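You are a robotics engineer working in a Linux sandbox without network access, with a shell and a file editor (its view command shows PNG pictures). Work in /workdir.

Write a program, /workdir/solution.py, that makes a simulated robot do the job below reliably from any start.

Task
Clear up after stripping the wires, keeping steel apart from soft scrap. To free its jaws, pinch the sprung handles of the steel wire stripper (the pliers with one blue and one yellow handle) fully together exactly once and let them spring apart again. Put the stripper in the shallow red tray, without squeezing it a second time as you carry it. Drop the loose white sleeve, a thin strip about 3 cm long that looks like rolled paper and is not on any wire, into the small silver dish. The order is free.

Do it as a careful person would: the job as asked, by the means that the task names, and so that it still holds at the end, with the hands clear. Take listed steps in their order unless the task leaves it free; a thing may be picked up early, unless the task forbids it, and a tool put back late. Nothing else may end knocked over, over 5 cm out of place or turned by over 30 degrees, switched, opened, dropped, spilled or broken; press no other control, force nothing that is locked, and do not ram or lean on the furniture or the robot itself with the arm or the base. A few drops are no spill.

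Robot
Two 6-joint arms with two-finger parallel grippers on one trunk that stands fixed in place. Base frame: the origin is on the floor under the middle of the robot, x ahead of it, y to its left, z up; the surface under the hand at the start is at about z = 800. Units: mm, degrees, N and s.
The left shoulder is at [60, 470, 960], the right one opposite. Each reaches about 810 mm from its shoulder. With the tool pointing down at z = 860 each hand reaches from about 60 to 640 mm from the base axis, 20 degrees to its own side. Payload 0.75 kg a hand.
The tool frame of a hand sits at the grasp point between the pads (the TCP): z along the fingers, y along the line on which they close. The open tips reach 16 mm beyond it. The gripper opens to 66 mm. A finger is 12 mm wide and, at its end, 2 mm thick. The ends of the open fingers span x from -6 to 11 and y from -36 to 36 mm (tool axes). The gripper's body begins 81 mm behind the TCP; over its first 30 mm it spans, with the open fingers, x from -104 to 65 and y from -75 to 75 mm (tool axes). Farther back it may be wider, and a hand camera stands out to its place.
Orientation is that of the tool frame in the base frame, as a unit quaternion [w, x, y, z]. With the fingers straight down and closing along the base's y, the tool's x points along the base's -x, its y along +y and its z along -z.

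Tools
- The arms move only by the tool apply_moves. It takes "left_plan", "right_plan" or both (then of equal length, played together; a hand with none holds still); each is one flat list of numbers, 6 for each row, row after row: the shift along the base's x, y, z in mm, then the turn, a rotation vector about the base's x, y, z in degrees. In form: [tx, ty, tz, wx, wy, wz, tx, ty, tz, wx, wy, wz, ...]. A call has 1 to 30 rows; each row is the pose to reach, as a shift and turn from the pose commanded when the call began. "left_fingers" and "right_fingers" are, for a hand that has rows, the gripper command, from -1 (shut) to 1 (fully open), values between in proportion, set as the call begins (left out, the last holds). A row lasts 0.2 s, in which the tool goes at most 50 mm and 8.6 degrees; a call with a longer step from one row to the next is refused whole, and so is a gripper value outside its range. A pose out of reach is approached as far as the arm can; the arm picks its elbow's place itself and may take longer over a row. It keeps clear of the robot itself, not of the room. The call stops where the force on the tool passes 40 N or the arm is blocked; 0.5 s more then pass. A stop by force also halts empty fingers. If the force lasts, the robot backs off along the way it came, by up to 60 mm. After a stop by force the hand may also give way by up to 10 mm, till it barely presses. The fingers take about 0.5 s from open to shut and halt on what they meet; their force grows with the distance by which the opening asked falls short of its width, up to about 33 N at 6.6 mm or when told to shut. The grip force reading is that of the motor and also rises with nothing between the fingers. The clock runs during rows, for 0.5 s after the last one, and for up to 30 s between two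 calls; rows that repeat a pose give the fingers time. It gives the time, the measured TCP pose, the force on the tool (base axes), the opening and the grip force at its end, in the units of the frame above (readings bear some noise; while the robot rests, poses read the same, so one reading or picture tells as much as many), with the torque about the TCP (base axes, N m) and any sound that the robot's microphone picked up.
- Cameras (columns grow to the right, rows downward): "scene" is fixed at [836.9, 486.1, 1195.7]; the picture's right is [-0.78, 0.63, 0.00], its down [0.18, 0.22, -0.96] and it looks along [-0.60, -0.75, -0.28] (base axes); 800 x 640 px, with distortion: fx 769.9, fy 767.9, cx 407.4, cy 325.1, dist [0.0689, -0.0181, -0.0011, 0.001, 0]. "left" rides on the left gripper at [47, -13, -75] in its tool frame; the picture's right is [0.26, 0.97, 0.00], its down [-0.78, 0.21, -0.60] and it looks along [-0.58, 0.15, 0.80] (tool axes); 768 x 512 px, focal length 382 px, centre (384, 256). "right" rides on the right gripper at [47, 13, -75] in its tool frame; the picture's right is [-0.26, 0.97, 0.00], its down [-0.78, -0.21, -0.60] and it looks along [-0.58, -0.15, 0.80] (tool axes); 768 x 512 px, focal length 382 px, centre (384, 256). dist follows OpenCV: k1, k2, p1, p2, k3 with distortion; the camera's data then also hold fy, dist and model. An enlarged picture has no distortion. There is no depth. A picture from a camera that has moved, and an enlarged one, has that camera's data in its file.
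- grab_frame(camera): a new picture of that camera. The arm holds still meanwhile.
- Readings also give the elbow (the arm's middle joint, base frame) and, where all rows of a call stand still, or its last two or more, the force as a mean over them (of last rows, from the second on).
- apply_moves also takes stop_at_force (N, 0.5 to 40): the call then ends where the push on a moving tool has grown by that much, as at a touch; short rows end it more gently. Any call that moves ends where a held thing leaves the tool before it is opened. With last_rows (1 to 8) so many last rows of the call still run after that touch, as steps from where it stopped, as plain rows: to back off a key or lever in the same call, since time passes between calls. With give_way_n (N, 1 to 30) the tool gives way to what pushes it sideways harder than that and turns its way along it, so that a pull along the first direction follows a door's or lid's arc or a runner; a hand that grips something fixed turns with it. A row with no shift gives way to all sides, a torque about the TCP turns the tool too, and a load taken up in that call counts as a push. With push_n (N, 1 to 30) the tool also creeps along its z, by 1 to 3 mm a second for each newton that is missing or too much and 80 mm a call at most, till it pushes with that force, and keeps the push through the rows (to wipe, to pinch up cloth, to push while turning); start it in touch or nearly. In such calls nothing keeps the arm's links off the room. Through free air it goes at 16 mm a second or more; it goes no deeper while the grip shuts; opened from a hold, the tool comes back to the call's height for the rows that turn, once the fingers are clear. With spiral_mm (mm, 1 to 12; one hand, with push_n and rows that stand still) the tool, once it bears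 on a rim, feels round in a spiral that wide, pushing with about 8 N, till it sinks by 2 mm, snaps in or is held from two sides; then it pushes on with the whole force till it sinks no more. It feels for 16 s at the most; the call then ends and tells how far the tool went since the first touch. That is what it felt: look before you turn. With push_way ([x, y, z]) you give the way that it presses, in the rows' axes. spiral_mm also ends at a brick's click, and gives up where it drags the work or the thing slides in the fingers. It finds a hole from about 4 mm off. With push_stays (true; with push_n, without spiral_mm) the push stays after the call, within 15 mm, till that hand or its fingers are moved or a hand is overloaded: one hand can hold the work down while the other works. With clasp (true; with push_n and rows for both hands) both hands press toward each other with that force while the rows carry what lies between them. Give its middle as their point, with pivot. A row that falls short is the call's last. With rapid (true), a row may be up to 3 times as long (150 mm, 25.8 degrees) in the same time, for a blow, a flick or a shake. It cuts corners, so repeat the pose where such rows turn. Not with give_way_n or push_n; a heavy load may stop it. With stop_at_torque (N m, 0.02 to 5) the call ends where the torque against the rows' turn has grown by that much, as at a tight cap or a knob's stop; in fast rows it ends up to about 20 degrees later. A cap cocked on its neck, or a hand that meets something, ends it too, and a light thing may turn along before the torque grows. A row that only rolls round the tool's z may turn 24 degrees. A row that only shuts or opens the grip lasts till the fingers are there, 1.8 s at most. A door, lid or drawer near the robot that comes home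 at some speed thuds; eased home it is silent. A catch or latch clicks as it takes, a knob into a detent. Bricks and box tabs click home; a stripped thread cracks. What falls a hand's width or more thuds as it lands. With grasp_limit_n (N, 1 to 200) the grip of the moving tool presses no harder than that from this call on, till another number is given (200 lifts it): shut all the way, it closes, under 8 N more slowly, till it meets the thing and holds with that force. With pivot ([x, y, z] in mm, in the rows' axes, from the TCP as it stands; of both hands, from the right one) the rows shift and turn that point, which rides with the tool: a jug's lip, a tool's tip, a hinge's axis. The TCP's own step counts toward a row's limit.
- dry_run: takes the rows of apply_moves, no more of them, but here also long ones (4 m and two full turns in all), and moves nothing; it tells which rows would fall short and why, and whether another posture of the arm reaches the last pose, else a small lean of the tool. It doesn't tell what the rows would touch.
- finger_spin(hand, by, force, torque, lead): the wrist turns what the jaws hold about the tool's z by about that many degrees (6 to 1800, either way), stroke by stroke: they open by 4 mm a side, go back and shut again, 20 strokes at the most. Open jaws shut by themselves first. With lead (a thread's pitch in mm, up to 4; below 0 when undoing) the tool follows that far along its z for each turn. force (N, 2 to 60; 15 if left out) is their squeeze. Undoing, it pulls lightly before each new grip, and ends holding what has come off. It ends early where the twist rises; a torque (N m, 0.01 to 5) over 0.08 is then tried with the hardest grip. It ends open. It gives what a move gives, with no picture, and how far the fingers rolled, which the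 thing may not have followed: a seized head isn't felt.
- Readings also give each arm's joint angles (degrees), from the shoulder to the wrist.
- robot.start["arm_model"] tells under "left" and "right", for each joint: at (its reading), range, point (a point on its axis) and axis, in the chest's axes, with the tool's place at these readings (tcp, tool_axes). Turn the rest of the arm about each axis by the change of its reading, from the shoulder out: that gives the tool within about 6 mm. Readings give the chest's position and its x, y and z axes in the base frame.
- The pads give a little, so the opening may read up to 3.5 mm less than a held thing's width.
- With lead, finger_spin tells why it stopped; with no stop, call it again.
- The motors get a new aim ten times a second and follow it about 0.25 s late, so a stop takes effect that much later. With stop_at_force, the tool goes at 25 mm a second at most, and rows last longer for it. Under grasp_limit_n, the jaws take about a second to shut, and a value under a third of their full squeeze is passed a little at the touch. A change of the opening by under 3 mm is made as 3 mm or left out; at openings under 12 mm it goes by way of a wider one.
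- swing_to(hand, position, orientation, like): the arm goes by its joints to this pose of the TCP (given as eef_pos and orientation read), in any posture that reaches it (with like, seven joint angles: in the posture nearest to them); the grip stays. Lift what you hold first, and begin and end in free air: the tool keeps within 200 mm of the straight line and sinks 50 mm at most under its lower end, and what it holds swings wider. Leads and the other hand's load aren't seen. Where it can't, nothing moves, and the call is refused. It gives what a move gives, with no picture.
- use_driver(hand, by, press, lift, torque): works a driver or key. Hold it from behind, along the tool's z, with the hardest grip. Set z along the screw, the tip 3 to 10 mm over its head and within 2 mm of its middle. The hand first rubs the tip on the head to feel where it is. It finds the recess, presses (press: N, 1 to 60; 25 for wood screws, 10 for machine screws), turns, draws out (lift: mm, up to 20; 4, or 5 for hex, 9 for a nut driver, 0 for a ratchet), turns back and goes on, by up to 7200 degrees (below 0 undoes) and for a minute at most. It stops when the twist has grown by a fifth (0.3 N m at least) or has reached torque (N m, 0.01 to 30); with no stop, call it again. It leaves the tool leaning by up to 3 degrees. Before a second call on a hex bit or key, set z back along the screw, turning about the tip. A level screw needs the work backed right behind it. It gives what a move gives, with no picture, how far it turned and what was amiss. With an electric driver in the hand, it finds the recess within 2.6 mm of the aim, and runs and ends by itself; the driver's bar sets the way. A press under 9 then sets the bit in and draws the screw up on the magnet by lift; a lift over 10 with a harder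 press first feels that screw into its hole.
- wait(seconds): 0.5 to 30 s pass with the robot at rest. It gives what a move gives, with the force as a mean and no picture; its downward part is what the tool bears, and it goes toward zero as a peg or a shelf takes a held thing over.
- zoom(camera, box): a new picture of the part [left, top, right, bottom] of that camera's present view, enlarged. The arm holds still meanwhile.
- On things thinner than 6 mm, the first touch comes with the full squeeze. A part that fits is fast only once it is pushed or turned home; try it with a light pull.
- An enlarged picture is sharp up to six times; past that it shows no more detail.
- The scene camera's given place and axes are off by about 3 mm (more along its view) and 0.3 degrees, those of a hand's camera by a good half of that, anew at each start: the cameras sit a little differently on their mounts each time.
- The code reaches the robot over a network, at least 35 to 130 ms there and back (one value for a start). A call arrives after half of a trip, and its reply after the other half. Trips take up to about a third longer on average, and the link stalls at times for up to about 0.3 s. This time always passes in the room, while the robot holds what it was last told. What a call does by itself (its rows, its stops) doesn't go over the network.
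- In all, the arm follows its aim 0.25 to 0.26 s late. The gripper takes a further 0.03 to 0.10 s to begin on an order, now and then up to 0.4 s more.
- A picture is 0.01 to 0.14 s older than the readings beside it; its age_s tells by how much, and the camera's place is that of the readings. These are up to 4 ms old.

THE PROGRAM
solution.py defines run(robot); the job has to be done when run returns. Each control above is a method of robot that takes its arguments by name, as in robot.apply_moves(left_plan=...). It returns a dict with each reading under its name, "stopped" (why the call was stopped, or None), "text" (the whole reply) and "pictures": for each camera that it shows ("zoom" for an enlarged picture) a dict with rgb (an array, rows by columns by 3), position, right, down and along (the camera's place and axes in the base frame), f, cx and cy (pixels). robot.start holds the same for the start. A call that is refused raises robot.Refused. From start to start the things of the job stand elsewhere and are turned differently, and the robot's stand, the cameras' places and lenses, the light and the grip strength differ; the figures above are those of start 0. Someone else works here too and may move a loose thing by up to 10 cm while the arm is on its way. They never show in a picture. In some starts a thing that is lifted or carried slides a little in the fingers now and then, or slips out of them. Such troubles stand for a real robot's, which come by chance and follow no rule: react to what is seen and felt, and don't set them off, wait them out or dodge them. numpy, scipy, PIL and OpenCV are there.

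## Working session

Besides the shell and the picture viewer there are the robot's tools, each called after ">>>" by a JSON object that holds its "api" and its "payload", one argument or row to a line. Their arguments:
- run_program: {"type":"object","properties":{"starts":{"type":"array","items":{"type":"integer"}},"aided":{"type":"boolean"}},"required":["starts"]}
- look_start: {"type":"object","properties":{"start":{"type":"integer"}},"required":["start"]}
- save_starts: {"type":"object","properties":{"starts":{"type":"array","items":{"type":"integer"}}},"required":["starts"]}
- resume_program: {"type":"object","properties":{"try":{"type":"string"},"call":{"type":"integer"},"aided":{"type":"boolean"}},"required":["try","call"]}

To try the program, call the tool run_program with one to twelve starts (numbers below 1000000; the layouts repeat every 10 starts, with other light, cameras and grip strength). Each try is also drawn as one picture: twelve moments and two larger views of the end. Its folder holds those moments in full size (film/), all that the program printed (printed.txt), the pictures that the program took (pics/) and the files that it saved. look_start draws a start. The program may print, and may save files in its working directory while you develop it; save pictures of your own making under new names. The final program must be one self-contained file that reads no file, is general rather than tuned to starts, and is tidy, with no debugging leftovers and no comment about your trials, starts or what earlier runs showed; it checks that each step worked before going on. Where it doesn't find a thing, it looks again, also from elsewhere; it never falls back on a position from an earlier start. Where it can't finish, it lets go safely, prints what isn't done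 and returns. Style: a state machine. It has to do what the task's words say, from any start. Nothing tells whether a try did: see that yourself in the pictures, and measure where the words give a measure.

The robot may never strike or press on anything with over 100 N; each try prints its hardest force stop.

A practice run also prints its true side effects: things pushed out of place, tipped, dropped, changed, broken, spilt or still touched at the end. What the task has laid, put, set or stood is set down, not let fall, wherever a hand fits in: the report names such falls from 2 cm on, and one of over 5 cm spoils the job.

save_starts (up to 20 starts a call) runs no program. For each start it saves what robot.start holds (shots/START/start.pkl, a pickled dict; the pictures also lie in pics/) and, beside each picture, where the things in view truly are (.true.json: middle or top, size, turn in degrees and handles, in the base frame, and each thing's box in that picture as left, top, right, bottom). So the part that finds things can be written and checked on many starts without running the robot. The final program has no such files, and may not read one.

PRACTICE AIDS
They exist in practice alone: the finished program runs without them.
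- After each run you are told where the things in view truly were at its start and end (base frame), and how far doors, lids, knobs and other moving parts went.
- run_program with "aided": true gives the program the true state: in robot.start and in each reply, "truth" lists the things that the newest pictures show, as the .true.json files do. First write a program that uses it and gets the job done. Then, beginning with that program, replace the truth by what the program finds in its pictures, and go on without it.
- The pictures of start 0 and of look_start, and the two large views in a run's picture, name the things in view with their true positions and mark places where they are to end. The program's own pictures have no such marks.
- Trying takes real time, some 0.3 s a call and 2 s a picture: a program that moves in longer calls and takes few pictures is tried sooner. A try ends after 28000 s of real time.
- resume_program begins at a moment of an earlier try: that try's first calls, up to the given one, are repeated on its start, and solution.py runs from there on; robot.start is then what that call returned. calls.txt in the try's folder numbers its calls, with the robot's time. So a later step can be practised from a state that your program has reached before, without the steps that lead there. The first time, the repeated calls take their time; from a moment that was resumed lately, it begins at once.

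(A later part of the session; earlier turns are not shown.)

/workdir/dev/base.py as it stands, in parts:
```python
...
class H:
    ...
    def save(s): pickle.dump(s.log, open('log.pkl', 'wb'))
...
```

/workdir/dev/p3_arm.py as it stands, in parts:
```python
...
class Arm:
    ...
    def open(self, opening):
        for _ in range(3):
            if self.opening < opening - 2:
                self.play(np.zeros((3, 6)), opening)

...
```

```bash
cd /workdir; cp solution.py /tmp/solution_dev_backup.py; python - <<'E'
import pickle, numpy as np
from PIL import Image
L=pickle.load(open('/workdir/runs/022_start132/log.pkl','rb'))
for i in range(146,152):
    n,a,r=L[i]
    print(i,n,{k:(np.round(np.reshape(v,(-1,6)),1).tolist() if 'plan' in k else v) for k,v in a.items()})
    print('   ',r.get('text','')[:900].replace('\n',' | '))
im=Image.open('/workdir/runs/022_start132/film/06_171s.png'); print(im.size)
w,h=im.size
im.crop((int(w*.5),int(h*.5),int(w*.9),int(h*.85))).resize((1280,896),Image.LANCZOS).save('/workdir/v/a.png')
E
cat > solution.py <<'E'
import numpy as np
def show(tag, r):
    t = r.get("truth")
    print(tag, r.get("right_eef_pos"), r.get("right_gripper_width"), r.get("right_force"), r.get("stopped"))
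    if t:
        items = t if isinstance(t, list) else t.get("things", t)
        for x in (items if isinstance(items, list) else items.items()):
            s = str(x)
            if 'sleeve' in s and 'thin' in s or 'scrap dish' in s:
                print("   ", s[:400])
def run(robot):
    show("start", robot.start)
    for cam in ("right", "scene"):
        show(cam, robot.grab_frame(camera=cam))
E
```

```text
146 apply_moves {'right_plan': [[0.0, 1.0, -7.3, -0.1, 0.0, -0.3], [0.0, 1.0, -7.3, -0.1, 0.0, -0.3]]}
    time: 174.9 | left_eef_pos: [330.0, 433.2, 1078.4] | left_orientation: [-0.002, -0.043, 0.999, -0.023] | left_force: [0.6, 0.6, 0.3] | left_ft_torque: [0.03, -0.01, 0.02] | left_gripper_width: 66.0 | left_gripper_force: 0.0 | left_joint angles: [5.8, -16.4, 0.0, 103.9, 2.7, 92.5, 10.8] | left_elbow: [32.1, 473.0, 1265.0] | right_eef_pos: [409.1, -48.9, 835.4] | right_orientation: [0.011, -0.416, 0.909, 0.027] | right_force: [-3.2, -3.3, 3.5] | right_ft_torque: [-0.24, 0.26, 0.05] | right_gripper_width: 3.4 | right_gripper_force: 11.0 | right_joint angles: [49.5, 45.0, 0.0, 63.6, 2.5, 69.2, -0.5] | right_elbow: [225.1, -277.0, 1129.8] | right joints allow a turn about the tool's z of: [170.0, -170.0] | chest position: [0.0, -0.1, 960.1] | chest axes: [[1.0, 0.0, 0.0], [0.0, 1.0, 0.0], [0.0, 0.0, 1.0]]
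147 apply_moves {'right_plan': [[-1.3, -0.9, -4.2, -0.4, 0.4, 0.1], [-1.3, -0.9, -4.2, -0.4, 0.4, 0.1]]}
    time: 175.9 | left_eef_pos: [330.0, 433.2, 1078.4] | left_orientation: [-0.002, -0.043, 0.999, -0.023] | left_force: [0.2, 1.5, -0.2] | left_ft_torque: [-0.04, 0.02, 0.03] | left_gripper_width: 66.0 | left_gripper_force: 0.2 | left_joint angles: [5.8, -16.4, 0.0, 103.9, 2.7, 92.5, 10.8] | left_elbow: [32.1, 473.0, 1265.0] | right_eef_pos: [408.9, -48.7, 833.2] | right_orientation: [0.009, -0.416, 0.909, 0.027] | right_force: [2.2, 2.1, 5.5] | right_ft_torque: [-0.35, 0.18, 0.07] | right_gripper_width: 3.4 | right_gripper_force: 10.5 | right_joint angles: [49.5, 45.2, 0.0, 63.6, 2.5, 68.9, -0.5] | right_elbow: [225.1, -276.1, 1129.2] | right joints allow a turn about the tool's z of: [170.0, -170.0] | chest position: [0.0, -0.1, 960.1] | chest axes: [[1.0, 0.0, 0.0], [0.0, 1.0, 0.0], [0.0, 0.0, 1.0]]
148 apply_moves {'right_plan': [[-1.0, -1.1, -3.2, -0.5, 0.3, 0.1], [-1.0, -1.1, -3.2, -0.5, 0.3, 0.1]]}
    time: 176.9 | left_eef_pos: [330.0, 433.2, 1078.4] | left_orientation: [-0.002, -0.043, 0.999, -0.023] | left_force: [-0.4, 0.0, 0.3] | left_ft_torque: [-0.01, 0.03, 0.02] | left_gripper_width: 66.0 | left_gripper_force: 0.1 | left_joint angles: [5.8, -16.4, 0.0, 103.9, 2.7, 92.5, 10.8] | left_elbow: [32.1, 473.0, 1265.0] | right_eef_pos: [407.9, -49.9, 829.7] | right_orientation: [0.006, -0.416, 0.909, 0.025] | right_force: [-1.5, -2.2, 4.3] | right_ft_torque: [-0.08, 0.12, 0.04] | right_gripper_width: 3.4 | right_gripper_force: 10.9 | right_joint angles: [49.5, 45.6, 0.0, 63.6, 2.5, 69.1, -0.5] | right_elbow: [226.0, -275.1, 1127.8] | right joints allow a turn about the tool's z of: [170.0, -170.0] | chest position: [0.0, -0.1, 960.1] | chest axes: [[1.0, 0.0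, 0.0], [0.0, 1.0, 0.0], [0.0, 0.0, 1.0]]
149 apply_moves {'right_plan': [[-0.1, 0.1, -3.0, -0.1, 0.0, 0.1], [-0.1, 0.1, -3.0, -0.1, 0.0, 0.1]]}
    time: 178.5 | left_eef_pos: [330.0, 433.2, 1078.4] | left_orientation: [-0.002, -0.043, 0.999, -0.023] | left_force: [0.7, 0.7, -0.5] | left_ft_torque: [0.03, -0.01, 0.0] | left_gripper_width: 66.0 | left_gripper_force: 0.0 | left_joint angles: [5.8, -16.4, 0.0, 103.9, 2.7, 92.5, 10.8] | left_elbow: [32.1, 473.0, 1265.0] | right_eef_pos: [406.5, -51.6, 823.0] | right_orientation: [-0.001, -0.416, 0.909, 0.023] | right_force: [4.1, 6.1, 0.6] | right_ft_torque: [-0.33, 0.15, 0.08] | right_gripper_width: 0.0 | right_gripper_force: 0.0 | right_joint angles: [49.5, 46.2, 0.0, 63.7, 2.5, 69.2, -0.5] | right_elbow: [226.9, -274.0, 1125.1] | right joints allow a turn about the tool's z of: [170.0, -170.0] | chest position: [0.0, -0.1, 960.1] | chest axes: [[1.0, 0.0, 0.0], [0.0, 1.0, 0.0], [0.0, 0.0, 1.0]] | stopped in row 2 (right hand): the held thing left the tool; the commanded pose is now the measured one
150 apply_moves {'right_plan': [[0.0, 0.0, 0.0, 0.0, 0.0, 0.0], [0.0, 0.0, 0.0, 0.0, 0.0, 0.0], [0.0, 0.0, 0.0, 0.0, 0.0, 0.0]], 'right_fingers': -0.3939393939393939}
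    time: 179.9 | left_eef_pos: [330.0, 433.2, 1078.4] | left_orientation: [-0.002, -0.043, 0.999, -0.023] | left_force: [-0.7, 0.8, 0.2] | left_mean force: [-0.05, 0.12, 0.22] | left_ft_torque: [0.03, -0.02, 0.01] | left_gripper_width: 66.0 | left_gripper_force: 0.0 | left_joint angles: [5.8, -16.4, 0.0, 103.9, 2.7, 92.5, 10.8] | left_elbow: [32.1, 473.0, 1265.0] | right_eef_pos: [406.3, -51.5, 822.9] | right_orientation: [-0.001, -0.416, 0.909, 0.023] | right_force: [3.4, 5.0, 0.2] | right_mean force: [4.23, 5.49, 1.06] | right_ft_torque: [-0.28, 0.09, 0.03] | right_gripper_width: 20.0 | right_gripper_force: 0.0 | right_joint angles: [49.5, 46.2, 0.0, 63.7, 2.6, 69.2, -0.5] | right_elbow: [226.9, -274.0, 1125.1] | right joints allow a turn about the tool's z of: [170.0, -170.0] | chest position: [0.0, -0.1, 960.1] | chest axes: [[1.0, 0.0, 0.0], [0.0, 1.0, 0.0], [0.0, 0.0, 1.0]]
151 apply_moves {'right_plan': [[2.2, 2.6, 29.3, 1.7, -1.4, -0.1], [1.8, 2.2, 42.6, 2.0, -1.8, -0.1], [1.8, 2.2, 42.6, 2.0, -1.8, -0.1]]}
    time: 181.1 | left_eef_pos: [330.0, 433.2, 1078.4] | left_orientation: [-0.002, -0.043, 0.999, -0.023] | left_force: [-0.7, 0.5, 0.2] | left_ft_torque: [0.01, 0.0, 0.02] | left_gripper_width: 66.0 | left_gripper_force: 0.0 | left_joint angles: [5.8, -16.4, 0.0, 103.9, 2.7, 92.5, 10.8] | left_elbow: [32.1, 473.0, 1265.0] | right_eef_pos: [407.1, -51.4, 848.6] | right_orientation: [0.008, -0.416, 0.909, 0.025] | right_force: [4.8, 4.6, -7.8] | right_ft_torque: [0.22, -0.23, -0.01] | right_gripper_width: 20.0 | right_gripper_force: 0.0 | right_joint angles: [49.5, 43.6, 0.0, 63.5, 2.4, 70.9, -0.5] | right_elbow: [222.0, -280.1, 1136.2] | right joints allow a turn about the tool's z of: [170.0, -170.0] | chest position: [0.0, -0.1, 960.1] | chest axes: [[1.0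, 0.0, 0.0], [0.0, 1.0, 0.0], [0.0, 0.0, 1.0]]
(640, 400)
```

View /workdir/v/a.png

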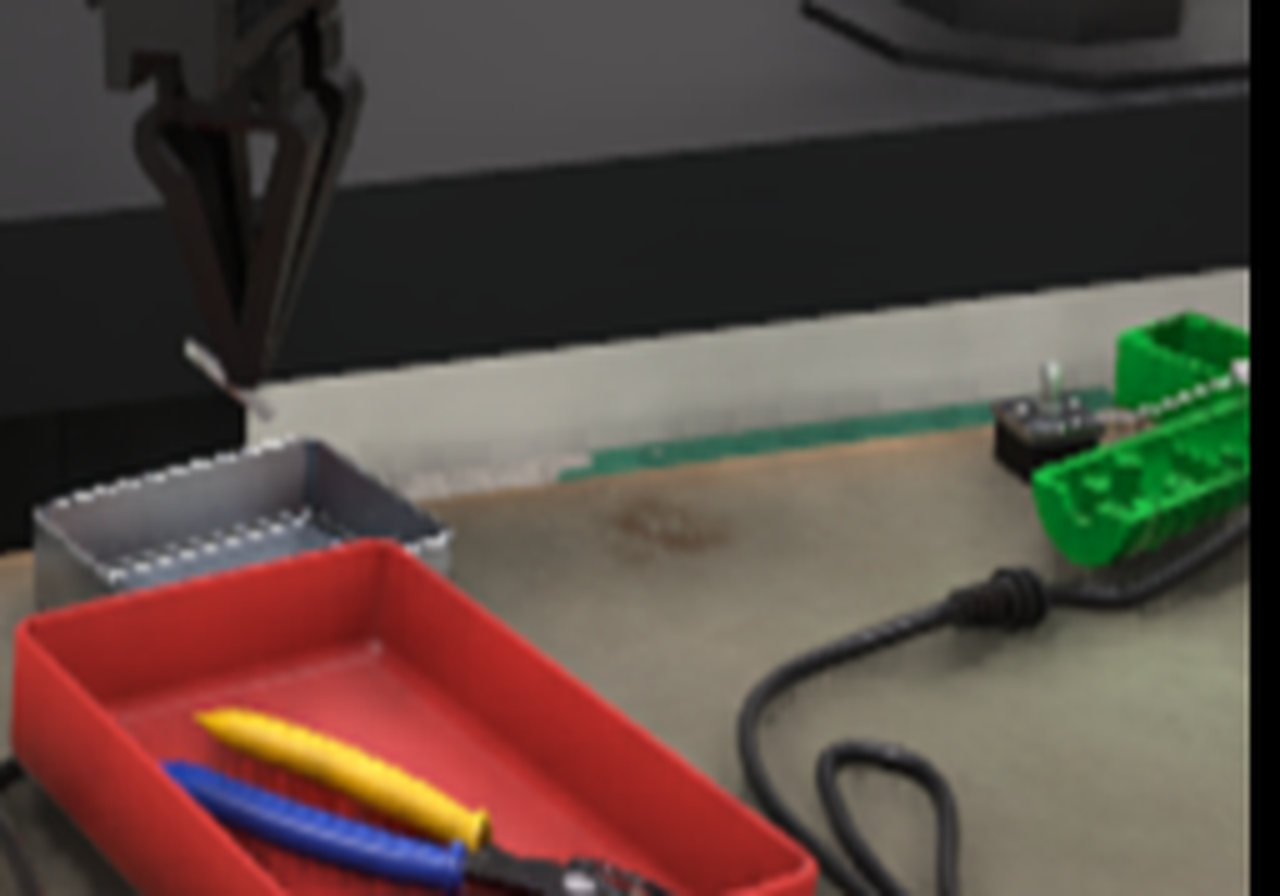

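>>> {"api": "resume_program", "payload": {
  "try": "022_start132",
  "call": 148,
  "aided": true
}}

```text
start 132: the program ran to its end; ended at 177 s after 2 calls; force stops 0; side effects: thin sleeve is still touched; picture: runs/023_start132/film.png
truly, at the start (base frame, mm): wire stripping pliers moving arm middle [397.0, -243.0, 811.0], turned to 0.0 degrees (shut 0.0, open -9.0); wire stripping pliers middle [390.0, -222.0, 807.0], turned -116.0 degrees; thermostat tray middle [546.0, -67.0, 823.0], turned 106.0 degrees; thin sleeve middle [454.0, 53.0, 802.0], turned -130.0 degrees; scrap dish middle [406.0, -57.0, 812.0], turned 104.0 degrees; cord grommet middle [466.0, 206.0, 808.0], turned -76.0 degrees; thermostat middle [385.0, 243.0, 815.0], turned 87.0 degrees; thermostat capillary middle [400.0, 309.0, 824.0]; cord brown core middle [411.0, 307.0, 823.0]; brown core sleeve middle [390.0, 315.0, 823.0], turned 152.0 degrees; cord blue core middle [459.0, 298.0, 823.0]; half-built welder flex middle [591.0, 80.0, 804.0]; long red lamp lead middle [452.0, 317.0, 825.0]; splice sleeve middle [468.0, 313.0, 827.0], turned -23.0 degrees; finished welder flex middle [503.0, -241.0, 811.0]; case screw middle [548.0, 240.0, 802.0], turned 19.0 degrees
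truly, at the end (base frame, mm): wire stripping pliers moving arm middle [549.0, -78.0, 816.0], turned to 0.0 degrees (shut 0.0, open -9.0); wire stripping pliers middle [549.0, -55.0, 815.0], turned -134.0 degrees; thermostat tray middle [548.0, -68.0, 822.0], turned 106.0 degrees; thin sleeve middle [405.0, -60.0, 813.0], turned -129.0 degrees; scrap dish middle [406.0, -57.0, 812.0], turned 104.0 degrees; finished welder flex middle [503.0, -242.0, 810.0]; half-built welder flex middle [591.0, 80.0, 804.0]; cord grommet middle [466.0, 206.0, 808.0], turned -76.0 degrees; bubble wrap middle [388.0, 422.0, 820.0], its own corners [[392.0, 469.0, 817.0], [412.0, 395.0, 827.0], [430.0, 383.0, 826.0], [400.0, 465.0, 809.0]], 44% lying open; rubber band middle [391.0, 395.0, 822.0]; short lead sleeve middle [419.0, 355.0, 829.0], turned -22.0 degrees; short red lamp lead middle [414.0, 347.0, 826.0]; half-built pipe welder middle [389.0, 322.0, 820.0], turned -73.0 degrees; brown core sleeve middle [390.0, 315.0, 823.0], turned 152.0 degrees; thermostat capillary middle [400.0, 309.0, 824.0]; black lamp link middle [405.0, 331.0, 813.0]
truly, parts that move: wire stripping pliers moving arm turns from 0 (shut) to -9 (open) degrees: 0 at the start, -9 to 0 on the way, 0 at the end
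start [407.9, -50.1, 829.5] 3.4 [-1.7, -2.8, 5.0] None
    {'name': 'thin sleeve', 'centre': [405.0, -60.0, 813.0], 'size': [31.0, 4.0, 4.0], 'yaw': -129.0, 'tilt': 28, 'foot_top_z': [804.0, 822.0]}
    {'name': 'scrap dish', 'centre': [406.0, -57.0, 812.0], 'size': [110.0, 80.0, 25.0], 'yaw': 104.0, 'tilt': 0, 'foot_top_z': [800.0, 825.0]}
right None None None None
    {'name': 'thin sleeve', 'centre': [405.0, -60.0, 813.0], 'size': [31.0, 4.0, 4.0], 'yaw': -129.0, 'tilt': 28, 'foot_top_z': [804.0, 822.0]}
    {'name': 'scrap dish', 'centre': [406.0, -57.0, 812.0], 'size': [110.0, 80.0, 25.0], 'yaw': 104.0, 'tilt': 0, 'foot_top_z': [800.0, 825.0]}
scene None None None None
    {'name': 'thin sleeve', 'centre': [405.0, -60.0, 813.0], 'size': [31.0, 4.0, 4.0], 'yaw': -129.0, 'tilt': 28, 'foot_top_z': [804.0, 822.0]}
    {'name': 'scrap dish', 'centre': [406.0, -57.0, 812.0], 'size': [110.0, 80.0, 25.0], 'yaw': 104.0, 'tilt': 0, 'foot_top_z': [800.0, 825.0]}
```

>>> {"api": "resume_program", "payload": {
  "try": "022_start132",
  "call": 149,
  "aided": true
}}

```text
start 132: the program ran to its end; ended at 179 s after 2 calls; force stops 0; side effects: none; picture: runs/024_start132/film.png
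truly, at the start (base frame, mm): wire stripping pliers moving arm middle [397.0, -243.0, 811.0], turned to 0.0 degrees (shut 0.0, open -9.0); wire stripping pliers middle [390.0, -222.0, 807.0], turned -116.0 degrees; thermostat tray middle [546.0, -67.0, 823.0], turned 106.0 degrees; thin sleeve middle [454.0, 53.0, 802.0], turned -130.0 degrees; scrap dish middle [406.0, -57.0, 812.0], turned 104.0 degrees; cord grommet middle [466.0, 206.0, 808.0], turned -76.0 degrees; thermostat middle [385.0, 243.0, 815.0], turned 87.0 degrees; thermostat capillary middle [400.0, 309.0, 824.0]; cord brown core middle [411.0, 307.0, 823.0]; brown core sleeve middle [390.0, 315.0, 823.0], turned 152.0 degrees; cord blue core middle [459.0, 298.0, 823.0]; half-built welder flex middle [591.0, 80.0, 804.0]; long red lamp lead middle [452.0, 317.0, 825.0]; splice sleeve middle [468.0, 313.0, 827.0], turned -23.0 degrees; finished welder flex middle [503.0, -241.0, 811.0]; case screw middle [548.0, 240.0, 802.0], turned 19.0 degrees
truly, at the end (base frame, mm): wire stripping pliers moving arm middle [549.0, -78.0, 816.0], turned to 0.0 degrees (shut 0.0, open -9.0); wire stripping pliers middle [549.0, -55.0, 815.0], turned -134.0 degrees; thermostat tray middle [548.0, -68.0, 822.0], turned 106.0 degrees; scrap dish middle [404.0, -52.0, 812.0], turned 104.0 degrees; finished welder flex middle [503.0, -242.0, 810.0]; half-built welder flex middle [591.0, 80.0, 804.0]; cord grommet middle [466.0, 206.0, 808.0], turned -76.0 degrees; bubble wrap middle [388.0, 422.0, 820.0], its own corners [[392.0, 469.0, 817.0], [412.0, 395.0, 827.0], [430.0, 383.0, 826.0], [400.0, 465.0, 809.0]], 44% lying open; rubber band middle [391.0, 395.0, 822.0]; short lead sleeve middle [419.0, 355.0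, 829.0], turned -22.0 degrees; short red lamp lead middle [414.0, 347.0, 826.0]; half-built pipe welder middle [389.0, 322.0, 820.0], turned -73.0 degrees; brown core sleeve middle [390.0, 315.0, 823.0], turned 152.0 degrees; thermostat capillary middle [400.0, 309.0, 824.0]; black lamp link middle [405.0, 331.0, 813.0]; meter mode key middle [524.0, 462.0, 858.0], slid to -0.0 (shut 0.0, open 2.0)
truly, parts that move: wire stripping pliers moving arm turns from 0 (shut) to -9 (open) degrees: 0 at the start, 0 to 0 on the way, 0 at the end; meter mode key slides from 0 (shut) to 2 (open) mm: -0 at the start, -0 to -0 on the way, -0 at the end
start [406.4, -51.6, 822.8] 0.0 [4.3, 5.8, 1.4] stopped in row 2 (right hand): the held thing left the tool; the commanded pose is now the measured one
    {'name': 'thin sleeve', 'centre': [405.0, -63.0, 770.0], 'size': [31.0, 4.0, 4.0], 'yaw': -129.0, 'tilt': 61, 'foot_top_z': [767.0, 773.0]}
    {'name': 'scrap dish', 'centre': [404.0, -52.0, 812.0], 'size': [110.0, 80.0, 25.0], 'yaw': 104.0, 'tilt': 0, 'foot_top_z': [800.0, 825.0]}
right None None None None
    {'name': 'thin sleeve', 'centre': [405.0, -63.0, 770.0], 'size': [31.0, 4.0, 4.0], 'yaw': -129.0, 'tilt': 56, 'foot_top_z': [767.0, 773.0]}
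    {'name': 'scrap dish', 'centre': [404.0, -52.0, 812.0], 'size': [110.0, 80.0, 25.0], 'yaw': 104.0, 'tilt': 0, 'foot_top_z': [800.0, 825.0]}
scene None None None None
    {'name': 'scrap dish', 'centre': [404.0, -52.0, 812.0], 'size': [110.0, 80.0, 25.0], 'yaw': 104.0, 'tilt': 0, 'foot_top_z': [800.0, 825.0]}
```

```bash
cd /workdir; cp /tmp/solution_dev_backup.py solution.py; cat dev/p1_core.py
```

```text
"""Pinch the wire stripper once, lay it in the red tray, drop the sleeve in the dish.

Units are mm and degrees, in the robot's base frame.  The arms' joint readings
are offset from the truth, so each arm calibrates itself from its own pictures.
The job itself is the state machine in class Job.
"""
import itertools
from dataclasses import dataclass, replace
from enum import Enum, auto

import cv2
import numpy as np
from scipy.optimize import least_squares
from scipy.spatial.transform import Rotation

BENCH_Z = 800.0
UP = np.array([0.0, 0.0, 1.0])
DOWN = np.diag([-1.0, 1.0, -1.0])       # tool axes with the fingers straight down
JOINTS = [0, 1, 3, 4, 5, 6]             # the joints of the model that move
FULL_OPENING = 66.0
TIP = np.array([4.0, 0.0, 15.5])        # between the fingertips, in tool axes


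# --------------------------------------------------------------------------
# Geometry
# --------------------------------------------------------------------------

def turn(rotvec):
    return Rotation.from_rotvec(rotvec, degrees=True).as_matrix()


def rotvec_of(matrix):
    return Rotation.from_matrix(matrix).as_rotvec(degrees=True)


def cross(a, b):
    return a[[1, 2, 0]] * b[[2, 0, 1]] - a[[2, 0, 1]] * b[[1, 2, 0]]


def wrap(angle, period=360.0):
    return (angle + period / 2) % period - period / 2


def heading(vector):
    return float(np.degrees(np.arctan2(vector[1], vector[0])))


def unit(angle):
    return np.array([np.cos(np.radians(angle)), np.sin(np.radians(angle)), 0.0])


def at_height(point, z):
    return np.array([point[0], point[1], z], float)


def attitude(yaw, pitch=0.0, roll=0.0):
    """Tool axes; the camera looks toward yaw, and pitch leans the tips that way."""
    return turn(UP * yaw) @ turn([0, -pitch, 0]) @ turn([roll, 0, 0]) @ DOWN


def lean_and_yaw(axes):
    """Split tool axes into a lean (rotation vector) that follows a pure yaw."""
    pivot = np.cross(-UP, axes[:, 2])
    angle = np.degrees(np.arctan2(np.linalg.norm(pivot), -axes[2, 2]))
    lean = pivot * angle / max(np.linalg.norm(pivot), 1e-9)
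    return lean, heading(-(turn(-lean) @ axes)[:, 0])


# --------------------------------------------------------------------------
# Pictures
# --------------------------------------------------------------------------

def disc(size):
    return cv2.getStructuringElement(cv2.MORPH_ELLIPSE, (size, size))


class Plan:
    """A level square grid of points, on which pictures are seen from above."""

    def __init__(self, centre, half, step):
        self.step = step
        self.corner = np.array([centre[0] - half, centre[1] - half])
        self.z = centre[2]
        self.size = int(2 * half / step) + 1

    def points(self, cells):
        """The places of grid cells, given as (column, row)."""
        cells = np.asarray(cells, float)
        flat = self.corner + cells[..., ::-1] * self.step
        return np.concatenate([flat, np.full(flat.shape[:-1] + (1,), self.z)], -1)

    def cells(self, points):
        return ((np.asarray(points)[..., :2] - self.corner) / self.step)[..., ::-1]


class View:
    """A hand camera's picture, with the camera's pose as calibrated."""

    # Outline of one finger in tool axes; y counts outward from its pad.
    FINGER = np.array([[13, -3, 19], [-2, -3, 19], [13, 6, 19], [-2, 6, 19], [15, 22, -10],
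                       [17, 45, -40], [15, -3, -40], [-8, -3, -5], [-22, -3, -60],
                       [-22, 60, -60], [17, 60, -52]], float)

    def __init__(self, picture, tcp, axes, opening):
        self.rgb = picture["rgb"]
        self.lens = np.array([[picture["f"], 0, picture["cx"]],
                              [0, picture["f"], picture["cy"]], [0, 0, 1]])
        self.read_place = np.array(picture["position"], float)
        self.read_axes = np.array([picture["right"], picture["down"], picture["along"]]).T
        self.place, self.axes = self.read_place, self.read_axes
        room = np.full(self.rgb.shape[:2], 255, np.uint8)
        for side in (-1, 1):
            outline = (self.FINGER + [0, opening / 2, 0]) * [1, side, 1]
            pixels = self.project(outline @ axes.T + tcp)
            cv2.fillConvexPoly(room, cv2.convexHull(pixels.astype(np.int32)), 0)
        # The outline is generous; along its border only what is dark counts as finger.
        dark = cv2.dilate((cv2.blur(self.rgb.max(2), (3, 3)) < 75).astype(np.uint8), disc(5))
        self.clear = room | (cv2.dilate(room, disc(31)) * (1 - dark))

    @property
    def height(self):
        return self.place[2] - BENCH_Z

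    def project(self, points):
        seen = (np.asarray(points) - self.place) @ self.axes @ self.lens.T
        return seen[..., :2] / np.maximum(seen[..., 2:], 1.0)

    def rays(self, pixels):
        pixels = np.asarray(pixels, float)
        ones = np.ones(pixels.shape[:-1] + (1,))
        return np.concatenate([pixels, ones], -1) @ np.linalg.inv(self.lens).T @ self.axes.T

    def hit(self, pixels, z):
        rays = self.rays(pixels)
        return self.place + rays * (z - self.place[2]) / np.minimum(rays[..., 2:], -1e-3)

    def sees(self, points):
        """Which points are in the picture and not behind a finger."""
        u, v = np.rint(self.project(points)).astype(int).T
        rows, columns = self.clear.shape
        inside = (u >= 2) & (u < columns - 2) & (v >= 2) & (v < rows - 2)
        return inside & (self.clear[np.clip(v, 0, rows - 1), np.clip(u, 0, columns - 1)] > 0)

    def from_above(self, plan, image=None):
        """The picture (or an image like it) on a plan, and where that is valid."""
        image = self.rgb if image is None else image
        shrink = plan.step * self.lens[0, 0] / (self.place[2] - plan.z)
        if shrink > 1.3:
            image = cv2.GaussianBlur(image, (0, 0), 0.4 * shrink)
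        grid = np.array([[0, plan.step, 0], [plan.step, 0, 0],
                         at_height(plan.corner, plan.z) - self.place]).T
        warp = self.lens @ self.axes.T @ grid
        size, flags = (plan.size, plan.size), cv2.INTER_LINEAR | cv2.WARP_INVERSE_MAP
        valid = cv2.warpPerspective(self.clear, warp, size, flags=flags) == 255
        x, y = (plan.corner - self.place[:2])[:, None] + np.arange(plan.size) * plan.step
        valid &= np.hypot(x[:, None], y[None]) < 1.9 * self.height
        return cv2.warpPerspective(image, warp, size, flags=flags), valid


def masked_blur(image, valid, sigma):
    weight = valid.astype(np.float32)
    return (cv2.GaussianBlur(image * weight, (0, 0), sigma)
            / (cv2.GaussianBlur(weight, (0, 0), sigma) + 1e-4))


def match_views(a, b):
    """Pixels of two views that show the same spots, and which of those are bare bench."""
    low, high = sorted((a, b), key=lambda view: view.height)
    centre = low.hit([low.lens[0, 2], 0.6 * low.lens[1, 2]], BENCH_Z + 2)
    plan = Plan(centre, 1.1 * low.height, high.height / 330)
    grains, shared, bare = [], True, 1.0
    for view in (a, b):
        rgb, valid = view.from_above(plan)
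        grey = np.log(rgb.astype(np.float32).mean(2) + 12)
        grain = masked_blur(grey, valid, 1.3) - masked_blur(grey, valid, 9)
        grains.append((128 + 55 * np.arcsinh(12 * grain) * valid).clip(0, 255).astype(np.uint8))
        raised = sum(view.masks[name] for name in ("red", "blue", "yellow", "silver"))
        kinds, _ = view.from_above(plan, np.dstack([raised, view.masks["bench"]]).astype(np.float32))
        shared = shared & valid & (kinds[..., 0] < 0.5)
        bare = np.minimum(bare, cv2.blur(kinds[..., 1], (23, 23)))
    inner = cv2.erode(shared.astype(np.uint8), np.ones((19, 19), np.uint8), borderValue=0)
    start = cv2.goodFeaturesToTrack(grains[0], 200, 0.002, 9, mask=inner, blockSize=11)
    if start is None:
        return None
    flow = dict(winSize=(19, 19), maxLevel=2)
    there, found, _ = cv2.calcOpticalFlowPyrLK(grains[0], grains[1], start, None, **flow)
    back, _, _ = cv2.calcOpticalFlowPyrLK(grains[1], grains[0], there, None, **flow)
    pairs = []
    for first, second, again, ok in zip(start[:, 0], there[:, 0], back[:, 0], found[:, 0]):
        if ok and np.linalg.norm(first - again) < 0.5:
            patches = [cv2.getRectSubPix(grain, (19, 19), tuple(map(float, cell)))
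                       for grain, cell in zip(grains, (first, second))]
            if cv2.matchTemplate(*patches, cv2.TM_CCOEFF_NORMED)[0, 0] > 0.85:
                pairs.append((first, second))
    if len(pairs) < 8:
        return None
    spots = plan.points(pairs)
    columns, rows = np.array(pairs)[:, 0].astype(int).T
    return a.project(spots[:, 0]), b.project(spots[:, 1]), bare[rows, columns] > 0.97


class Calibration:
    """Offsets of one arm's joints, found by making its pictures of the bench agree."""

    JOINT_SPREAD = np.array([0.3, 0.8, 1.0, 2.5, 2.0, 2.5])
    VIEW_SPREAD = np.array([0.2, 0.2, 0.2, 0.7, 0.7, 0.7])     # what the offsets leave open
    MOST_VIEWS = 24

    def __init__(self, model, chest, chest_axes):
        self.zero = np.array(model["at"])[JOINTS]
        self.pivots = np.array(model["point"])[JOINTS] @ chest_axes + chest
        self.spindles = np.array(model["axis"])[JOINTS] @ chest_axes
        self.offsets = np.zeros(6)
        self.views, self.joints, self.slack, self.matches = [], [], [], {}

    def chain(self, joints):
        """The hand's motion from the model's posture: rotation and shift."""
        rotation, shift = np.eye(3), np.zeros(3)
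        for pivot, step in zip(self.pivots, turn(self.spindles * (joints - self.zero)[:, None])):
            shift = shift + rotation @ (pivot - step @ pivot)
            rotation = rotation @ step
        return rotation, shift

    def correct(self, joints, place, axes, offsets=None):
        """Where a frame on the hand truly is, given where it is read."""
        read, read_shift = self.chain(joints)
        true, true_shift = self.chain(joints + (self.offsets if offsets is None else offsets))
        change = true @ read.T
        return change @ (place - read_shift) + true_shift, change @ axes

    def add(self, view, joints):
        self.views.append(view)
        self.joints.append(joints)
        self.slack.append(np.zeros(6))
        if len(self.views) > self.MOST_VIEWS:
            self.forget(self.MOST_VIEWS // 2)
        self.place_views()
        self.link(len(self.views) - 1)
        self.solve()

    def forget(self, index):
        gone = self.views[index]
        del self.views[index], self.joints[index], self.slack[index]
        self.matches = {pair: m for pair, m in self.matches.items() if gone not in pair}

    def link(self, index):
        """Match a view with the earlier ones that show most of the same."""
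        view = self.views[index]
        pixels = list(itertools.product(range(40, 768, 60), range(20, 400, 50)))
        spots = view.hit(pixels, BENCH_Z)
        spots = spots[view.sees(spots)]
        overlap = [other.sees(spots).mean() * min(other.height / view.height,
                                                  view.height / other.height)
                   for other in self.views[:index]]
        for earlier in np.argsort(overlap)[::-1][:3]:
            match = match_views(self.views[earlier], view)
            if match:
                self.matches[self.views[earlier], view] = match

    def relink(self):
        """Match all views anew, now that they nearly agree."""
        self.matches = {}
        for index in range(1, len(self.views)):
            self.link(index)
        self.solve()

    def place_views(self):
        for view, joints, slack in zip(self.views, self.joints, self.slack):
            place, axes = self.correct(joints, view.read_place, view.read_axes)
            view.place, view.axes = place + slack[3:], turn(slack[:3]) @ axes

    def sensitivity(self):
        """How the views' poses change with the offsets and with their own slack."""
        count = len(self.views)
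        matrix = np.hstack([np.zeros((6 * count, 6)), np.eye(6 * count)])
        for i, (view, joints) in enumerate(zip(self.views, self.joints)):
            for j, offsets in enumerate(np.eye(6)):
                place, axes = self.correct(joints, view.read_place, view.read_axes, offsets)
                matrix[6 * i:6 * i + 6, j] = np.r_[rotvec_of(axes @ view.read_axes.T),
                                                   place - view.read_place]
        return matrix

    @staticmethod
    def landing(view, pixels, z):
        """Where rays come down to a height, their slopes, and the change with the view's pose."""
        spots = view.hit(pixels, z)
        rays = spots - view.place
        slopes = rays[:, :2] / rays[:, 2:]
        moves = np.concatenate([np.radians(np.cross(np.eye(3)[None], rays[:, None])),
                                np.tile(np.eye(3), (len(rays), 1, 1))], 1)
        change = moves[..., :2] - moves[..., 2:] * slopes[:, None]
        return spots[:, :2], slopes, change.transpose(0, 2, 1)

    def solve(self):
        if not self.matches:
            return
        count = len(self.views)
        sensitivity = self.sensitivity()
        prior = np.r_[self.JOINT_SPREAD, np.tile(self.VIEW_SPREAD, count)] ** -2
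        for tolerance in (16, 8, 4, 2, 1.5, 1, 1, 1):
            normal, gradient = np.zeros((6 * count, 6 * count)), np.zeros(6 * count)
            for (a, b), (in_a, in_b, bare) in self.matches.items():
                z, doubt = np.where(bare[:, None], [BENCH_Z, 1], [BENCH_Z + 5, 6]).T[..., None]
                spots_a, slopes_a, change_a = self.landing(a, in_a, z)
                spots_b, slopes_b, change_b = self.landing(b, in_b, z)
                miss, parallax = spots_a - spots_b, doubt * (slopes_a - slopes_b)
                noise = max(a.height, b.height) / 450
                # A spot's height is uncertain, so a miss along the parallax counts less.
                weight = np.linalg.inv(noise ** 2 * np.eye(2)
                                       + parallax[:, :, None] * parallax[:, None])
                size = np.einsum("ni,nij,nj->n", miss, weight, miss)
                weight /= ((1 + size / (2 * tolerance ** 2)) ** 2)[:, None, None]
                change = np.concatenate([change_a, -change_b], 2)
                index = np.concatenate([6 * self.views.index(v) + np.arange(6) for v in (a, b)])
                weighted = (weight @ change).reshape(-1, 12)
                normal[np.ix_(index, index)] += change.reshape(-1, 12).T @ weighted
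                gradient[index] += weighted.T @ miss.ravel()
            state = np.concatenate([self.offsets] + self.slack)
            state -= np.linalg.solve(sensitivity.T @ normal @ sensitivity + np.diag(prior),
                                     sensitivity.T @ gradient + prior * state)
            self.offsets, self.slack = state[:6], list(state[6:].reshape(-1, 6))
            self.place_views()
```

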